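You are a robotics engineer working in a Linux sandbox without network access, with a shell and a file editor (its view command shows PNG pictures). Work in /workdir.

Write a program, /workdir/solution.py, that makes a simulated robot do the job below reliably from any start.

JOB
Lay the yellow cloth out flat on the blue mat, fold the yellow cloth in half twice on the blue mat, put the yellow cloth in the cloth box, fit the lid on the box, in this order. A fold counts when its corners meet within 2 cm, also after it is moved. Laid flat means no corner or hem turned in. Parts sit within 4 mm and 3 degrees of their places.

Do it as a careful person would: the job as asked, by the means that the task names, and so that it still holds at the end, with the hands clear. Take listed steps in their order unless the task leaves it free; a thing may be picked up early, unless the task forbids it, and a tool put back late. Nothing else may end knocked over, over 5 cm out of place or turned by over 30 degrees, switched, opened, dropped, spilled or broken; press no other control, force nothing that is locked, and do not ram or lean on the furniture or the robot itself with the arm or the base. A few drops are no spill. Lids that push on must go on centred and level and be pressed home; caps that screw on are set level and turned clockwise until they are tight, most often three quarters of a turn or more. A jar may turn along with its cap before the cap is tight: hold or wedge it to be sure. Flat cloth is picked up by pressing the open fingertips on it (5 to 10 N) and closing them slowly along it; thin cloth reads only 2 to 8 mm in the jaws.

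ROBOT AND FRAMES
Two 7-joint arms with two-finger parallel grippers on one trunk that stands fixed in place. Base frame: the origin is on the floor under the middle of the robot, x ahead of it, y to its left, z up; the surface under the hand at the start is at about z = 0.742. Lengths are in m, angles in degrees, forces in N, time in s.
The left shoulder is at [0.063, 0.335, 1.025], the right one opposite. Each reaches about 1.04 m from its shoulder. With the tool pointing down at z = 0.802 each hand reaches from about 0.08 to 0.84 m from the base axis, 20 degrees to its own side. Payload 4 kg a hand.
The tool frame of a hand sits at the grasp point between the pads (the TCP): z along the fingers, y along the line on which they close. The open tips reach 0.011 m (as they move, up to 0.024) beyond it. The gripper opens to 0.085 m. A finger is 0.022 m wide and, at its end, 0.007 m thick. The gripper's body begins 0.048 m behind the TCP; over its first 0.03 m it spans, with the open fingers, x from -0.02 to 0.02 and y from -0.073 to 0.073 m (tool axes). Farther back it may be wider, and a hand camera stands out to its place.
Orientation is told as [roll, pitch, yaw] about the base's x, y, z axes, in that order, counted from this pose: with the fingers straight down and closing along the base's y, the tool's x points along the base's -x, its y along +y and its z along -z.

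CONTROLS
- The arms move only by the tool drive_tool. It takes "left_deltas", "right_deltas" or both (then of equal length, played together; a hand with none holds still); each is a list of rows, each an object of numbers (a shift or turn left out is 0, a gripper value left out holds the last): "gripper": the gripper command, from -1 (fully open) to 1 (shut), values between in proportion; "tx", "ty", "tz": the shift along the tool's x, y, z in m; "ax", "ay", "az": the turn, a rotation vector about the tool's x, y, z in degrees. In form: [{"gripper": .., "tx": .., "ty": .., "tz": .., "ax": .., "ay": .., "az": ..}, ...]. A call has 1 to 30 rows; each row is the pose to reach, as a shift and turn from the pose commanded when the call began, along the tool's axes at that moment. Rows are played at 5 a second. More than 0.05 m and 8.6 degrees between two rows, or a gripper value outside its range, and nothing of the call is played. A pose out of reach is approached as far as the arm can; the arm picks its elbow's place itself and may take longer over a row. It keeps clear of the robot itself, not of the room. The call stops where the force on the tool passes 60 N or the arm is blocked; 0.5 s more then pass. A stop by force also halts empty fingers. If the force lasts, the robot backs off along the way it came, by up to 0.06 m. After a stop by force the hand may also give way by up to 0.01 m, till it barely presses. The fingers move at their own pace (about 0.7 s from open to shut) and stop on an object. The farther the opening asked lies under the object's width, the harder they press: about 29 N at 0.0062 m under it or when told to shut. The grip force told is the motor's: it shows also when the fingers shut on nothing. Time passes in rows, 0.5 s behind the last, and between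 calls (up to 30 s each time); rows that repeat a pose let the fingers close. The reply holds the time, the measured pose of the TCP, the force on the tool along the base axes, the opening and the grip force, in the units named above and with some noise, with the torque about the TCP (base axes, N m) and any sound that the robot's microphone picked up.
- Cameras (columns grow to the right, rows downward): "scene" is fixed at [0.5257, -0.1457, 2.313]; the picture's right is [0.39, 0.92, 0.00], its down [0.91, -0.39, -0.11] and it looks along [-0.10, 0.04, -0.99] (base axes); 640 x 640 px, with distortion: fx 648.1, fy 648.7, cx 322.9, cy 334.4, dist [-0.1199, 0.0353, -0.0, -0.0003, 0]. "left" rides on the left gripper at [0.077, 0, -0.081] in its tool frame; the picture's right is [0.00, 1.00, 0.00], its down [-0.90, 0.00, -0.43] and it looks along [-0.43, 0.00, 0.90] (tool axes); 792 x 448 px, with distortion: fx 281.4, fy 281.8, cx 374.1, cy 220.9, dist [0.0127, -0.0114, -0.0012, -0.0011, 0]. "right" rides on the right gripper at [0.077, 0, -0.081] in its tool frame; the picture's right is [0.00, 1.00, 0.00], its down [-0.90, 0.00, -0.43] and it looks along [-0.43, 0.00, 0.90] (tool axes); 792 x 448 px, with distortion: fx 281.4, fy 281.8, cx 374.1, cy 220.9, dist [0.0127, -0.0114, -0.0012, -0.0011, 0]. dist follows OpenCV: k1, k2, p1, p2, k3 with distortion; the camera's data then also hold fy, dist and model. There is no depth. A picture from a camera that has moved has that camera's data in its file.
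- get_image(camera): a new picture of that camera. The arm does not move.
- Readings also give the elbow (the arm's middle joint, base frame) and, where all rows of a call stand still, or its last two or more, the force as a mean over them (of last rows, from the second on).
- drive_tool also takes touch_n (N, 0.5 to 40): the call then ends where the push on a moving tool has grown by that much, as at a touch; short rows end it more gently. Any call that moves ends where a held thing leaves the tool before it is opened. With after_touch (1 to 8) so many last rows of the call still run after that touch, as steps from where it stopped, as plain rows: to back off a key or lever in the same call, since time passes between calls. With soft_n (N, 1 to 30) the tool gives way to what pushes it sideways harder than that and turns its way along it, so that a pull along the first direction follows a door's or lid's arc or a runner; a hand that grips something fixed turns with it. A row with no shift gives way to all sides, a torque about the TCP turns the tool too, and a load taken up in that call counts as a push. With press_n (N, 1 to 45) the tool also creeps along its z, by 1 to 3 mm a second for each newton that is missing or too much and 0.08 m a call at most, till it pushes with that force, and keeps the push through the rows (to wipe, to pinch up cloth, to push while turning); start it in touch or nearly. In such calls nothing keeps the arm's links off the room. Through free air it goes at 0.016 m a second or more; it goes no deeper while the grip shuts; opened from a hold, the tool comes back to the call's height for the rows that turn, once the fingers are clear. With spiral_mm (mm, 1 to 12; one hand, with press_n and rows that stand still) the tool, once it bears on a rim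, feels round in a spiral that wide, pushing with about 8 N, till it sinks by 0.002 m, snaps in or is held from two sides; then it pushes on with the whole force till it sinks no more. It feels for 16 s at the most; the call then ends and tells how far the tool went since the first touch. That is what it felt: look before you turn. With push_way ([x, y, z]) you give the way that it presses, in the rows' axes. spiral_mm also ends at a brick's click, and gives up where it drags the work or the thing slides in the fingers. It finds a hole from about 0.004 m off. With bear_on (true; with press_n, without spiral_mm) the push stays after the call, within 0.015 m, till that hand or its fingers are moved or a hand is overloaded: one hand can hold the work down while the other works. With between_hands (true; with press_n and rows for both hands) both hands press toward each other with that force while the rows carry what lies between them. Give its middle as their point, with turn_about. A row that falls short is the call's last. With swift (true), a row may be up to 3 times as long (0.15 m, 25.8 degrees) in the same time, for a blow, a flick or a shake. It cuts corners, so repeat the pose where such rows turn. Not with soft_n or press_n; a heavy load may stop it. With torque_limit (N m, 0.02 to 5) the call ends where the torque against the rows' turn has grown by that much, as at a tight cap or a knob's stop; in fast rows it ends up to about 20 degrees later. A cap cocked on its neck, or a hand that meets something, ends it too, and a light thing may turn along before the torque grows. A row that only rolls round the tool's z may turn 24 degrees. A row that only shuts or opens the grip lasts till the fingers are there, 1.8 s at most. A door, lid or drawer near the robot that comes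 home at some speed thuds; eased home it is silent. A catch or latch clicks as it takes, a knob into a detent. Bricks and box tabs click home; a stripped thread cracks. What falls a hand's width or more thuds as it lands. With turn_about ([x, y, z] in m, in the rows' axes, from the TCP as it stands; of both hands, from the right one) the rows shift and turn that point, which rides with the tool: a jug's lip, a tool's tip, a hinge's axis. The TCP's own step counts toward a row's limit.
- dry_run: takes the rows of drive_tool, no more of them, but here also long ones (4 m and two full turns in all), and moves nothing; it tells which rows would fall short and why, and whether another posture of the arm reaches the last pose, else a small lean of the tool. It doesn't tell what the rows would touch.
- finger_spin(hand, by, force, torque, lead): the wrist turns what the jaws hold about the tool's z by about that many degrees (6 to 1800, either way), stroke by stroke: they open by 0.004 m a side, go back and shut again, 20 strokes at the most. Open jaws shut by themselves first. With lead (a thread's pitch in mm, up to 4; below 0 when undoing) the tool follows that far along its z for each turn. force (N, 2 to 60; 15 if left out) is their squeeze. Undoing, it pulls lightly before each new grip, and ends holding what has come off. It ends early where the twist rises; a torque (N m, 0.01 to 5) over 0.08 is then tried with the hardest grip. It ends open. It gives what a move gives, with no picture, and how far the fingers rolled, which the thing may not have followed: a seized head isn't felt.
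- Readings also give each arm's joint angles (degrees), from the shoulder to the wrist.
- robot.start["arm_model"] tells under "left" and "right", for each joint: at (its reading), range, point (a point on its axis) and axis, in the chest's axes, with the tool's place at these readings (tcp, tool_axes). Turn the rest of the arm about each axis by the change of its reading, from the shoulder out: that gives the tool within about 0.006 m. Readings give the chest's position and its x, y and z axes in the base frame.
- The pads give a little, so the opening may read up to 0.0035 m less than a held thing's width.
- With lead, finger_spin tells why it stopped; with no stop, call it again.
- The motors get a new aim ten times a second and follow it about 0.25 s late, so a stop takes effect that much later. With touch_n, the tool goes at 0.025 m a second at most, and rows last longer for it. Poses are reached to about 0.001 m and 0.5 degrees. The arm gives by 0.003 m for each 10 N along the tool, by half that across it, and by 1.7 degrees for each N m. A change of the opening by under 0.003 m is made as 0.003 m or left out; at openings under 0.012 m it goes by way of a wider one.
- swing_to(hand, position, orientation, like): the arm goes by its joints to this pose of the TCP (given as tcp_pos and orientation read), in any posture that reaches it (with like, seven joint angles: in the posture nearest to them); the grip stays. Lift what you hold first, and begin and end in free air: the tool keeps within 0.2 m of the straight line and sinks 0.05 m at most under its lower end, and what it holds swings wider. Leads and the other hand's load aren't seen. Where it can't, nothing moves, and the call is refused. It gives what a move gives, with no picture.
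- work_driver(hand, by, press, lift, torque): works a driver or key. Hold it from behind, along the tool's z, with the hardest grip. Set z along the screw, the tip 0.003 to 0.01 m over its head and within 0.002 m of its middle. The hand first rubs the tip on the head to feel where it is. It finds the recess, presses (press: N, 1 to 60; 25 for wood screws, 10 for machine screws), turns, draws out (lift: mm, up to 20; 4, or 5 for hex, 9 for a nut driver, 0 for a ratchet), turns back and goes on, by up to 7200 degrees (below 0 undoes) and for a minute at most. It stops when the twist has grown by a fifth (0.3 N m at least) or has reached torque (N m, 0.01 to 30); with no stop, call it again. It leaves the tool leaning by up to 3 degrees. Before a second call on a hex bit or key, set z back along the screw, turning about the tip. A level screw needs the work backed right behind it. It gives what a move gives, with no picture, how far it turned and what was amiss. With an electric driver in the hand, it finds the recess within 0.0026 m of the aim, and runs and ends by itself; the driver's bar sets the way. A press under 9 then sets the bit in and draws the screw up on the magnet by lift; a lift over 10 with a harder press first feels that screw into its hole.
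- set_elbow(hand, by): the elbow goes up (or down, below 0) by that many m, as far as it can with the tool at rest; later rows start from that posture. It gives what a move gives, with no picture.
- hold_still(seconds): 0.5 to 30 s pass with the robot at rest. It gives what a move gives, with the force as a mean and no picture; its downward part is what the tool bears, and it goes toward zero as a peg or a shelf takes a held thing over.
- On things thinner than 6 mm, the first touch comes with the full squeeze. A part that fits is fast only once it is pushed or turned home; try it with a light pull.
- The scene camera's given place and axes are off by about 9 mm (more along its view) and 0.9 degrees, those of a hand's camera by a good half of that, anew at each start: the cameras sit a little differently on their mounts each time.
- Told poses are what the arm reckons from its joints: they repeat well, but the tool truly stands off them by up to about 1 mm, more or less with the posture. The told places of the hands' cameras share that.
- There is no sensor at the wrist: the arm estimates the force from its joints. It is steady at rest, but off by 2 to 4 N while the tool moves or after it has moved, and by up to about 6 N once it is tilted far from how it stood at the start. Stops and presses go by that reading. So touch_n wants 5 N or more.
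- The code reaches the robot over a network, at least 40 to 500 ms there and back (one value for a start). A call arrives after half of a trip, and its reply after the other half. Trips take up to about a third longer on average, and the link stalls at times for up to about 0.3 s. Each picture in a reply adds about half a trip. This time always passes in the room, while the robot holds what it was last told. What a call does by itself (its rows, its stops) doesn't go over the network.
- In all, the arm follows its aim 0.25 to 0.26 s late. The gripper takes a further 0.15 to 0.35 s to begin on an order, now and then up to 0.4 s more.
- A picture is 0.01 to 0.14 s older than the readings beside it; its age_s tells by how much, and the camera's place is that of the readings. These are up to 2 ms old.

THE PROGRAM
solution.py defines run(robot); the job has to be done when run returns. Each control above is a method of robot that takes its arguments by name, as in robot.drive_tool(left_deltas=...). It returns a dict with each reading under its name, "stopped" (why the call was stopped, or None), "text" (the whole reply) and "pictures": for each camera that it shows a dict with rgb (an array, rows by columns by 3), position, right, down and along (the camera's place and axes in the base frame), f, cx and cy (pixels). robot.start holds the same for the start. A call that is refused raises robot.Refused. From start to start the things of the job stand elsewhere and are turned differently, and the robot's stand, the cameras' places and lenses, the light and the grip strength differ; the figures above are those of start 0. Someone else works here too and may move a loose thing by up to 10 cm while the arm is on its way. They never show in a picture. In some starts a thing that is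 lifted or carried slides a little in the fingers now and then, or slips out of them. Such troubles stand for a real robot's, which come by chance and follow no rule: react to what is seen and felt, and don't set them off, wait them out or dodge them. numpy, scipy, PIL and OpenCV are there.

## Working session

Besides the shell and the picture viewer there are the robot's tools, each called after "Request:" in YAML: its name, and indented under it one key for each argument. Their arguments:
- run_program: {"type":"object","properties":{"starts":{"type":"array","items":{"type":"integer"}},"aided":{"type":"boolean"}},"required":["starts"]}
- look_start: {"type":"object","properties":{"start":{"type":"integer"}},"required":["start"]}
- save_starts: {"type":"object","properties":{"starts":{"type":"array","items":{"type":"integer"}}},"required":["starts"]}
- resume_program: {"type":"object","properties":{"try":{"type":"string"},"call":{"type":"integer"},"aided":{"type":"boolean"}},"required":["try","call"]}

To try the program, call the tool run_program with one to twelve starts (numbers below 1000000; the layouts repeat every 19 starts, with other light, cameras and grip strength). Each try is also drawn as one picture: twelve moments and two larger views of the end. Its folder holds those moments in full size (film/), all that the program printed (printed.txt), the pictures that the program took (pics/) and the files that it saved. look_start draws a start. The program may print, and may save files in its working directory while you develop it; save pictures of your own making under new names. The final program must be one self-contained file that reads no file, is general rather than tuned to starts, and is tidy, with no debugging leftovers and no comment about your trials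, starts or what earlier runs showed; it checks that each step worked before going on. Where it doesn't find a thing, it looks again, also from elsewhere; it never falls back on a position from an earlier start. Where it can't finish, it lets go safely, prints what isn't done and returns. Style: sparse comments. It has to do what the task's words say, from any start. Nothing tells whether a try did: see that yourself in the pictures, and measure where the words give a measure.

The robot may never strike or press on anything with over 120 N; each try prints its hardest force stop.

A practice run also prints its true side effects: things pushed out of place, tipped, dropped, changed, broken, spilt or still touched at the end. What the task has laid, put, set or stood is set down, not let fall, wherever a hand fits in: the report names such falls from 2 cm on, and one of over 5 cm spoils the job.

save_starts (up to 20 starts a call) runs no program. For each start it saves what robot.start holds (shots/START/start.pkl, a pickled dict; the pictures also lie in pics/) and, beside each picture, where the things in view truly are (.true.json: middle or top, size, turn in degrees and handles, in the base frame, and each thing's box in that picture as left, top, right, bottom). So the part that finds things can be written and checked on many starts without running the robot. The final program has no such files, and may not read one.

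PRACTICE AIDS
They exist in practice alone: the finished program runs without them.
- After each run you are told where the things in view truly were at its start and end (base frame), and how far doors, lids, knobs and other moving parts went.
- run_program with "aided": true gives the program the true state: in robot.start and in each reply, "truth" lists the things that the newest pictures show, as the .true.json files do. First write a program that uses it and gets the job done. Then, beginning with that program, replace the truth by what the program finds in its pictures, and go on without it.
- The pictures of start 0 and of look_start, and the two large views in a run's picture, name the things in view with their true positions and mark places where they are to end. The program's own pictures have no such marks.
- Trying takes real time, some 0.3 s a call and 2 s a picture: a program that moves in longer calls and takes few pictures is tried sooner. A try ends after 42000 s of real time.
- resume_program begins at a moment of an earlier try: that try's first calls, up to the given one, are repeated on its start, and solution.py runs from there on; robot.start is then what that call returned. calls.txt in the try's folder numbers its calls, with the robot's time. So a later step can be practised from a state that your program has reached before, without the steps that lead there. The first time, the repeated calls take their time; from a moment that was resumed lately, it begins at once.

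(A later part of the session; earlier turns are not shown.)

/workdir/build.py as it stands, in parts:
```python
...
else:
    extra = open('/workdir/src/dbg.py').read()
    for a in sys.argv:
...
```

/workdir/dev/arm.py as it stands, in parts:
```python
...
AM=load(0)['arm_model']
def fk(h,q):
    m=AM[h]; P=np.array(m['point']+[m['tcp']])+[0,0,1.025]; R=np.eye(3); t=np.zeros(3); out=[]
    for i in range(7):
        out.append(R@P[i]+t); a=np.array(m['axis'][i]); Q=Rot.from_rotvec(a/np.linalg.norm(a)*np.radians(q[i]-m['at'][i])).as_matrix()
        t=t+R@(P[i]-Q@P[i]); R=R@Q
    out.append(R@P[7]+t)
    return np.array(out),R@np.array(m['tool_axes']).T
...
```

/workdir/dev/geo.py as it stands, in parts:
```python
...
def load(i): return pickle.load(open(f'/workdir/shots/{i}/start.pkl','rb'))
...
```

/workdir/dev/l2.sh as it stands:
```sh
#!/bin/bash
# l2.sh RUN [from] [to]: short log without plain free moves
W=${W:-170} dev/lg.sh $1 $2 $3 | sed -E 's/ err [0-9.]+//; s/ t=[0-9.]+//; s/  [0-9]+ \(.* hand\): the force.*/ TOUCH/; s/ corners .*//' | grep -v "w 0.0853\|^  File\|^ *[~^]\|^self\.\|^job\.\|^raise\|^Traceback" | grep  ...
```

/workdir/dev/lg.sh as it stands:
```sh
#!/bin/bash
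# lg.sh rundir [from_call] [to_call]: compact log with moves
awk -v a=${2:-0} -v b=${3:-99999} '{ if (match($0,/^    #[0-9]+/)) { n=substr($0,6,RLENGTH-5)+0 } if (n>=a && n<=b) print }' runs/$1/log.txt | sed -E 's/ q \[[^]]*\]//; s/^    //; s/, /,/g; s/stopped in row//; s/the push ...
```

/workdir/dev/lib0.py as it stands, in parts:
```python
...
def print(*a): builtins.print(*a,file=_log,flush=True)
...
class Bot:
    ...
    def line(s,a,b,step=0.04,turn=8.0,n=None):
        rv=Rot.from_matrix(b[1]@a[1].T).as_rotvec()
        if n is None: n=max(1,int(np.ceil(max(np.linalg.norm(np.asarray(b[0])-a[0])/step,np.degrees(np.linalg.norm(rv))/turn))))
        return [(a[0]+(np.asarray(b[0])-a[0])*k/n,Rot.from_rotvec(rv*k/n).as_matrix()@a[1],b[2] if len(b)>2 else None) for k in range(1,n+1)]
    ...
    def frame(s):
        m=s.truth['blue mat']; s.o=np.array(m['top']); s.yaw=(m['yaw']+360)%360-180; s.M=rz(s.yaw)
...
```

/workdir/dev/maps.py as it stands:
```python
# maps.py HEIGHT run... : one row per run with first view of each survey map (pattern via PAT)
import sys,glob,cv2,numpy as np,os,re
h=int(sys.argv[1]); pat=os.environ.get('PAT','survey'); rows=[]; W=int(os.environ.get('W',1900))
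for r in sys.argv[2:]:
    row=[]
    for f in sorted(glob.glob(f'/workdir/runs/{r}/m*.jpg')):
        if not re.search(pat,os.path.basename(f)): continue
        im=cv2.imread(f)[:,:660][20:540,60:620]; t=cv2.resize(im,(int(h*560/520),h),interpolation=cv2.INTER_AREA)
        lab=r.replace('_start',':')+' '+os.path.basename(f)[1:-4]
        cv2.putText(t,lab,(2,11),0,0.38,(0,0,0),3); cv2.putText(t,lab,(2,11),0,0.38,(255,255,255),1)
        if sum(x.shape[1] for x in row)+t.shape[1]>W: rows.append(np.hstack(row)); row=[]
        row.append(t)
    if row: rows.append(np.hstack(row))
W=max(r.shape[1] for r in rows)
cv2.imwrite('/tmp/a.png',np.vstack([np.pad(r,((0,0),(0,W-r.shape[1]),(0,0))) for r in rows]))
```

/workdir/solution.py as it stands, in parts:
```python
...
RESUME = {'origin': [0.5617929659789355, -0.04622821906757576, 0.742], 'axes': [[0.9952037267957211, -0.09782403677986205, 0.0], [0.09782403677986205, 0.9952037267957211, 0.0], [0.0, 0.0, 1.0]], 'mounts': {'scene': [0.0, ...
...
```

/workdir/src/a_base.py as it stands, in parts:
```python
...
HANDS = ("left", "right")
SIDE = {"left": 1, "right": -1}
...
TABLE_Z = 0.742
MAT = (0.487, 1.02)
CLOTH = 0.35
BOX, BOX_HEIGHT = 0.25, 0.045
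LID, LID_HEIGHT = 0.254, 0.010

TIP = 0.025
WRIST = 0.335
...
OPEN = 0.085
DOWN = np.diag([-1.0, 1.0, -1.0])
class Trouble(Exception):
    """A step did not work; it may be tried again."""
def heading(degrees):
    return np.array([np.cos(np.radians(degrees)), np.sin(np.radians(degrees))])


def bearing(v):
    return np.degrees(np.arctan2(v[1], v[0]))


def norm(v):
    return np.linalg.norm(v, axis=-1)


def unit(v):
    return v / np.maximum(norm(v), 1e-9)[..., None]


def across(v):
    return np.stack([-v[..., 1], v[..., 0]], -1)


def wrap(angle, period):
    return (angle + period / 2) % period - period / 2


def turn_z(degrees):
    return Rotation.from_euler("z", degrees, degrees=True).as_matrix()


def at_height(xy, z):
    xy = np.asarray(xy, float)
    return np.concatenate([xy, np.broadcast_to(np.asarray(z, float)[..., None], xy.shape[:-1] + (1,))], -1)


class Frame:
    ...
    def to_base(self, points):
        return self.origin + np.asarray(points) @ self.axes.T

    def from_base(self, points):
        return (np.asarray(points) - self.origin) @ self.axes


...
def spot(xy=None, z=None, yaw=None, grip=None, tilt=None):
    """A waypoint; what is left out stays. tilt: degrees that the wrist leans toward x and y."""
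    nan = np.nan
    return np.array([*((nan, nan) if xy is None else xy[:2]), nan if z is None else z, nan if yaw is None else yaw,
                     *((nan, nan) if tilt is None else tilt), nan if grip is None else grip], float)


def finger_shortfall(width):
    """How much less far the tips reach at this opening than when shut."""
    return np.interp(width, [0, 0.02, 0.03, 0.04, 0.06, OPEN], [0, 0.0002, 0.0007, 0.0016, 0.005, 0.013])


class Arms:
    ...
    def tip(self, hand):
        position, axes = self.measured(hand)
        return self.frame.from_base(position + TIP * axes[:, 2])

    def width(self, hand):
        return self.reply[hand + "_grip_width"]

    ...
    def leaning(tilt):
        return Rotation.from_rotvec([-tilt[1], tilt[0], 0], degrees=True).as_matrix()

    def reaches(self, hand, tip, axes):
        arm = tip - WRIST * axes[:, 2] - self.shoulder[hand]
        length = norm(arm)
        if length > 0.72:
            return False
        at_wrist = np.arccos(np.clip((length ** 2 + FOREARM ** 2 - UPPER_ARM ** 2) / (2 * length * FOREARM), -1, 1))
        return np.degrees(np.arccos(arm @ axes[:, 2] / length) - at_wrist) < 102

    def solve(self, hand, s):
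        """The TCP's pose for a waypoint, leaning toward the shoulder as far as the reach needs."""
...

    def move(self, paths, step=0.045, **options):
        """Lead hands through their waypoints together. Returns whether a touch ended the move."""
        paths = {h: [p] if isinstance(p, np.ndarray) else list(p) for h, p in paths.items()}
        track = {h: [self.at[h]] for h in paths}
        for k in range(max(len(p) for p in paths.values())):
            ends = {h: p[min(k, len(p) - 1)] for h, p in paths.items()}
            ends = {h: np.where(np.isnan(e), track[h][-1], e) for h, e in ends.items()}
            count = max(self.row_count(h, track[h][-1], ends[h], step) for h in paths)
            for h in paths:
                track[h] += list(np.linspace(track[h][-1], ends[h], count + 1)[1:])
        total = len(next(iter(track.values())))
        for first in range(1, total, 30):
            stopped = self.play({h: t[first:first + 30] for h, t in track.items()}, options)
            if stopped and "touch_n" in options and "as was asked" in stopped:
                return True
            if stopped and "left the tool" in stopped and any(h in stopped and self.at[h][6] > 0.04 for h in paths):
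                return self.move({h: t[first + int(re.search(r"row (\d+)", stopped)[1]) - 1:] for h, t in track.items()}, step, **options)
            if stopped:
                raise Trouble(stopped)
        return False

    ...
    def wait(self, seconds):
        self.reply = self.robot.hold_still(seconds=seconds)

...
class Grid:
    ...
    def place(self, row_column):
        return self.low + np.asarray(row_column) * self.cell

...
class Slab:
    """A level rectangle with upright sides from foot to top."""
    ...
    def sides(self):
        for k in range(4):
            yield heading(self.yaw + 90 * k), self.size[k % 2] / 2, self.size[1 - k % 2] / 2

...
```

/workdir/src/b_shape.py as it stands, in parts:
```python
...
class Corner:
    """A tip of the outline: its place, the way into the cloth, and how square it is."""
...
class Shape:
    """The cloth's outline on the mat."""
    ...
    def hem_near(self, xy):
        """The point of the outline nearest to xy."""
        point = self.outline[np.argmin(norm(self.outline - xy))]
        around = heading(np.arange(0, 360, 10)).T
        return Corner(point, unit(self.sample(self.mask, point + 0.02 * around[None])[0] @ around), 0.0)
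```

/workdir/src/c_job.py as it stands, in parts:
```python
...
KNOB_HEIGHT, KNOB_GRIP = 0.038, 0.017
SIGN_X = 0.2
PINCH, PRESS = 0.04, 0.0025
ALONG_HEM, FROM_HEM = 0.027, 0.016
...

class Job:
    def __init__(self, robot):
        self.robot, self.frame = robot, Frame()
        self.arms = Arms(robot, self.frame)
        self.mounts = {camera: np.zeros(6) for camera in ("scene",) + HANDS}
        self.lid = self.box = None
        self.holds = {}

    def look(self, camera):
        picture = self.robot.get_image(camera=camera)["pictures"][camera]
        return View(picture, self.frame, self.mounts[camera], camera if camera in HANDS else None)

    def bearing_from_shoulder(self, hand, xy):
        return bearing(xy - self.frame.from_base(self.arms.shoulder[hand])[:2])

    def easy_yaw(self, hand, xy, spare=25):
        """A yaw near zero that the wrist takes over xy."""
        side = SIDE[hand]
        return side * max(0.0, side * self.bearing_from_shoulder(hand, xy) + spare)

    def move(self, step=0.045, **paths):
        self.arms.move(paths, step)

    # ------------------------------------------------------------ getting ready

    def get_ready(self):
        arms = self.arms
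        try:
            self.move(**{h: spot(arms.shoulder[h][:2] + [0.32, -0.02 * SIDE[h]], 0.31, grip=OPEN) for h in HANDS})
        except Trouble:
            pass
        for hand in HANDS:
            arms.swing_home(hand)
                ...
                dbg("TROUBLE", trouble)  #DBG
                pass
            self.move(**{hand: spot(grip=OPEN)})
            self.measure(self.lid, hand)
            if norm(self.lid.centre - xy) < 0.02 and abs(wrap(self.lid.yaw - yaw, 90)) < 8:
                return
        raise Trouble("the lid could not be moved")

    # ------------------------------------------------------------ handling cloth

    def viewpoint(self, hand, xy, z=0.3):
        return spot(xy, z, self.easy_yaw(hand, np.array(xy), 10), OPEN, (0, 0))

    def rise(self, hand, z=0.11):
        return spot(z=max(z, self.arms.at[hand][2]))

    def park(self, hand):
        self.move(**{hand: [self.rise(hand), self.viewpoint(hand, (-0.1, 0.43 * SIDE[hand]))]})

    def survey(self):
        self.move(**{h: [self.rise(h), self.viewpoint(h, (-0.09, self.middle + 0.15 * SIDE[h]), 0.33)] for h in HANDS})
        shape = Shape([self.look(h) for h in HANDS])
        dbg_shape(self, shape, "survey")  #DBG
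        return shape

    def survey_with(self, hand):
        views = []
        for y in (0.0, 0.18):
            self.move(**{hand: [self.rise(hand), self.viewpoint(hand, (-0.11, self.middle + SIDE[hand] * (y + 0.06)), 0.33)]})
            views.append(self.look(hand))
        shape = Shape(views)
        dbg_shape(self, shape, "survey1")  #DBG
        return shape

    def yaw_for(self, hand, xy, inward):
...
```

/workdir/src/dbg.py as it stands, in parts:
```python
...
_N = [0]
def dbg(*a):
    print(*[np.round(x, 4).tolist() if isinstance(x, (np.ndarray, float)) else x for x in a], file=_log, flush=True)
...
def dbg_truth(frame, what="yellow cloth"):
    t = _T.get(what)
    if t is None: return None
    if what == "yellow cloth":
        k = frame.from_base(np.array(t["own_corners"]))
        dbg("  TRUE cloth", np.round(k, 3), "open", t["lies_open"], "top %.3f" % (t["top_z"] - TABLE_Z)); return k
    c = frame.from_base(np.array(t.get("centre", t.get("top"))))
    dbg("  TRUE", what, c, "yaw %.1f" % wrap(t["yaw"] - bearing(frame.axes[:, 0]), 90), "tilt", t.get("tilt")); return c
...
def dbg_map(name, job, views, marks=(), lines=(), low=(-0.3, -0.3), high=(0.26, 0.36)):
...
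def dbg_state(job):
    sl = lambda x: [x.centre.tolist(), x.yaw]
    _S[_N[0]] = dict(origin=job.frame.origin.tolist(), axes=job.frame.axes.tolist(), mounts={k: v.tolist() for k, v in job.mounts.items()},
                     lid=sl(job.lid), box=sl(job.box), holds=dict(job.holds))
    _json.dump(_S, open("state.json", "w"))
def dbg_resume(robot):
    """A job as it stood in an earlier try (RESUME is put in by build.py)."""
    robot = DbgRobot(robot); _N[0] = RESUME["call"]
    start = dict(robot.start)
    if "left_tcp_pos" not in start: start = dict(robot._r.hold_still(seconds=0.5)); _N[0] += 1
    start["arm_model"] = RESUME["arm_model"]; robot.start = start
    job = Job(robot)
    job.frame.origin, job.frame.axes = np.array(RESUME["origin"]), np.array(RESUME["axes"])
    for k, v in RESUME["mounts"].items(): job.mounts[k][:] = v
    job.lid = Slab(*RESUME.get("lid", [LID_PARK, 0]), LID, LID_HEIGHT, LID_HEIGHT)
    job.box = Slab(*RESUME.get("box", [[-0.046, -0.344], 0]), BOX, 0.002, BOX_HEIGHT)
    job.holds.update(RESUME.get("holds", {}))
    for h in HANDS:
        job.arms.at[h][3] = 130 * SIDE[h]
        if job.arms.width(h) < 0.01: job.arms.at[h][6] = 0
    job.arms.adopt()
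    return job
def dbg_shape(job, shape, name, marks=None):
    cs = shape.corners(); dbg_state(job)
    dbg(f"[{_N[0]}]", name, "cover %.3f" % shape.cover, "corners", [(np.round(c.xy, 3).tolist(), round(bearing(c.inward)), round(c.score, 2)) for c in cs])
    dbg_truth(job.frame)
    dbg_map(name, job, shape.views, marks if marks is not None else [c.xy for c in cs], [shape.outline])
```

```bash
cd /workdir && dev/l2.sh 018_start1 | uniq | grep -v ",0.01[0-9]*\] yaw"; PAT='.' python3 dev/maps.py 280 018_start1
```

```text
#193 l [-0.1542,-0.1122,-0.0048] yaw 1 F [-0.2,-0.2,2.1] w 0.06 0.2 TOUCH
#195 r [-0.0204,-0.1091,-0.004] yaw -179 F [-1.5,-1.8,2.0] w 0.0585 1.1 TOUCH
#196 l [-0.1539,-0.0907,0.001] yaw 1 F [-1.0,-0.0,6.0] w 0.0032 30.5 
#196 r [-0.0203,-0.0852,0.0011] yaw -179 F [0.4,-0.0,3.2] w 0.0085 30.5 
#197 l [-0.1544,-0.0897,0.0499] yaw 1 F [-0.1,0.4,0.6] w 0.0032 31.3 
#197 r [-0.0217,-0.0867,0.05] yaw -179 F [0.2,-0.9,-1.5] w 0.0085 30.1 
[199] lift2 cover 0.426
  TRUE cloth [[-0.171,0.214,0.002],[-0.173,-0.091,0.063],[-0.176,-0.091,0.058],[-0.184,0.212,0.001]] open 0.44 top 0.077
#200 l [-0.1653,0.0005,0.1958] yaw 0 F [-0.5,2.0,1.1] w 0.0032 30.8 
#200 r [-0.0355,0.0002,0.2174] yaw -180 F [1.1,-0.3,-1.1] w 0.0085 30.2 
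!! ['left hand out of reach,approached as far as the arm can: row 7 (row 7: the arm would meet the other arm; short by 0.021 m and 0.0 degrees)']
return self.arms.move({h: [w[h] for w in waypoints] for h in HANDS},step,**options)
<run_path>.Trouble: the left hand fell short
```

View /tmp/a.png

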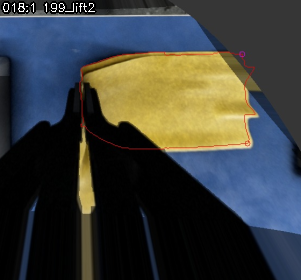

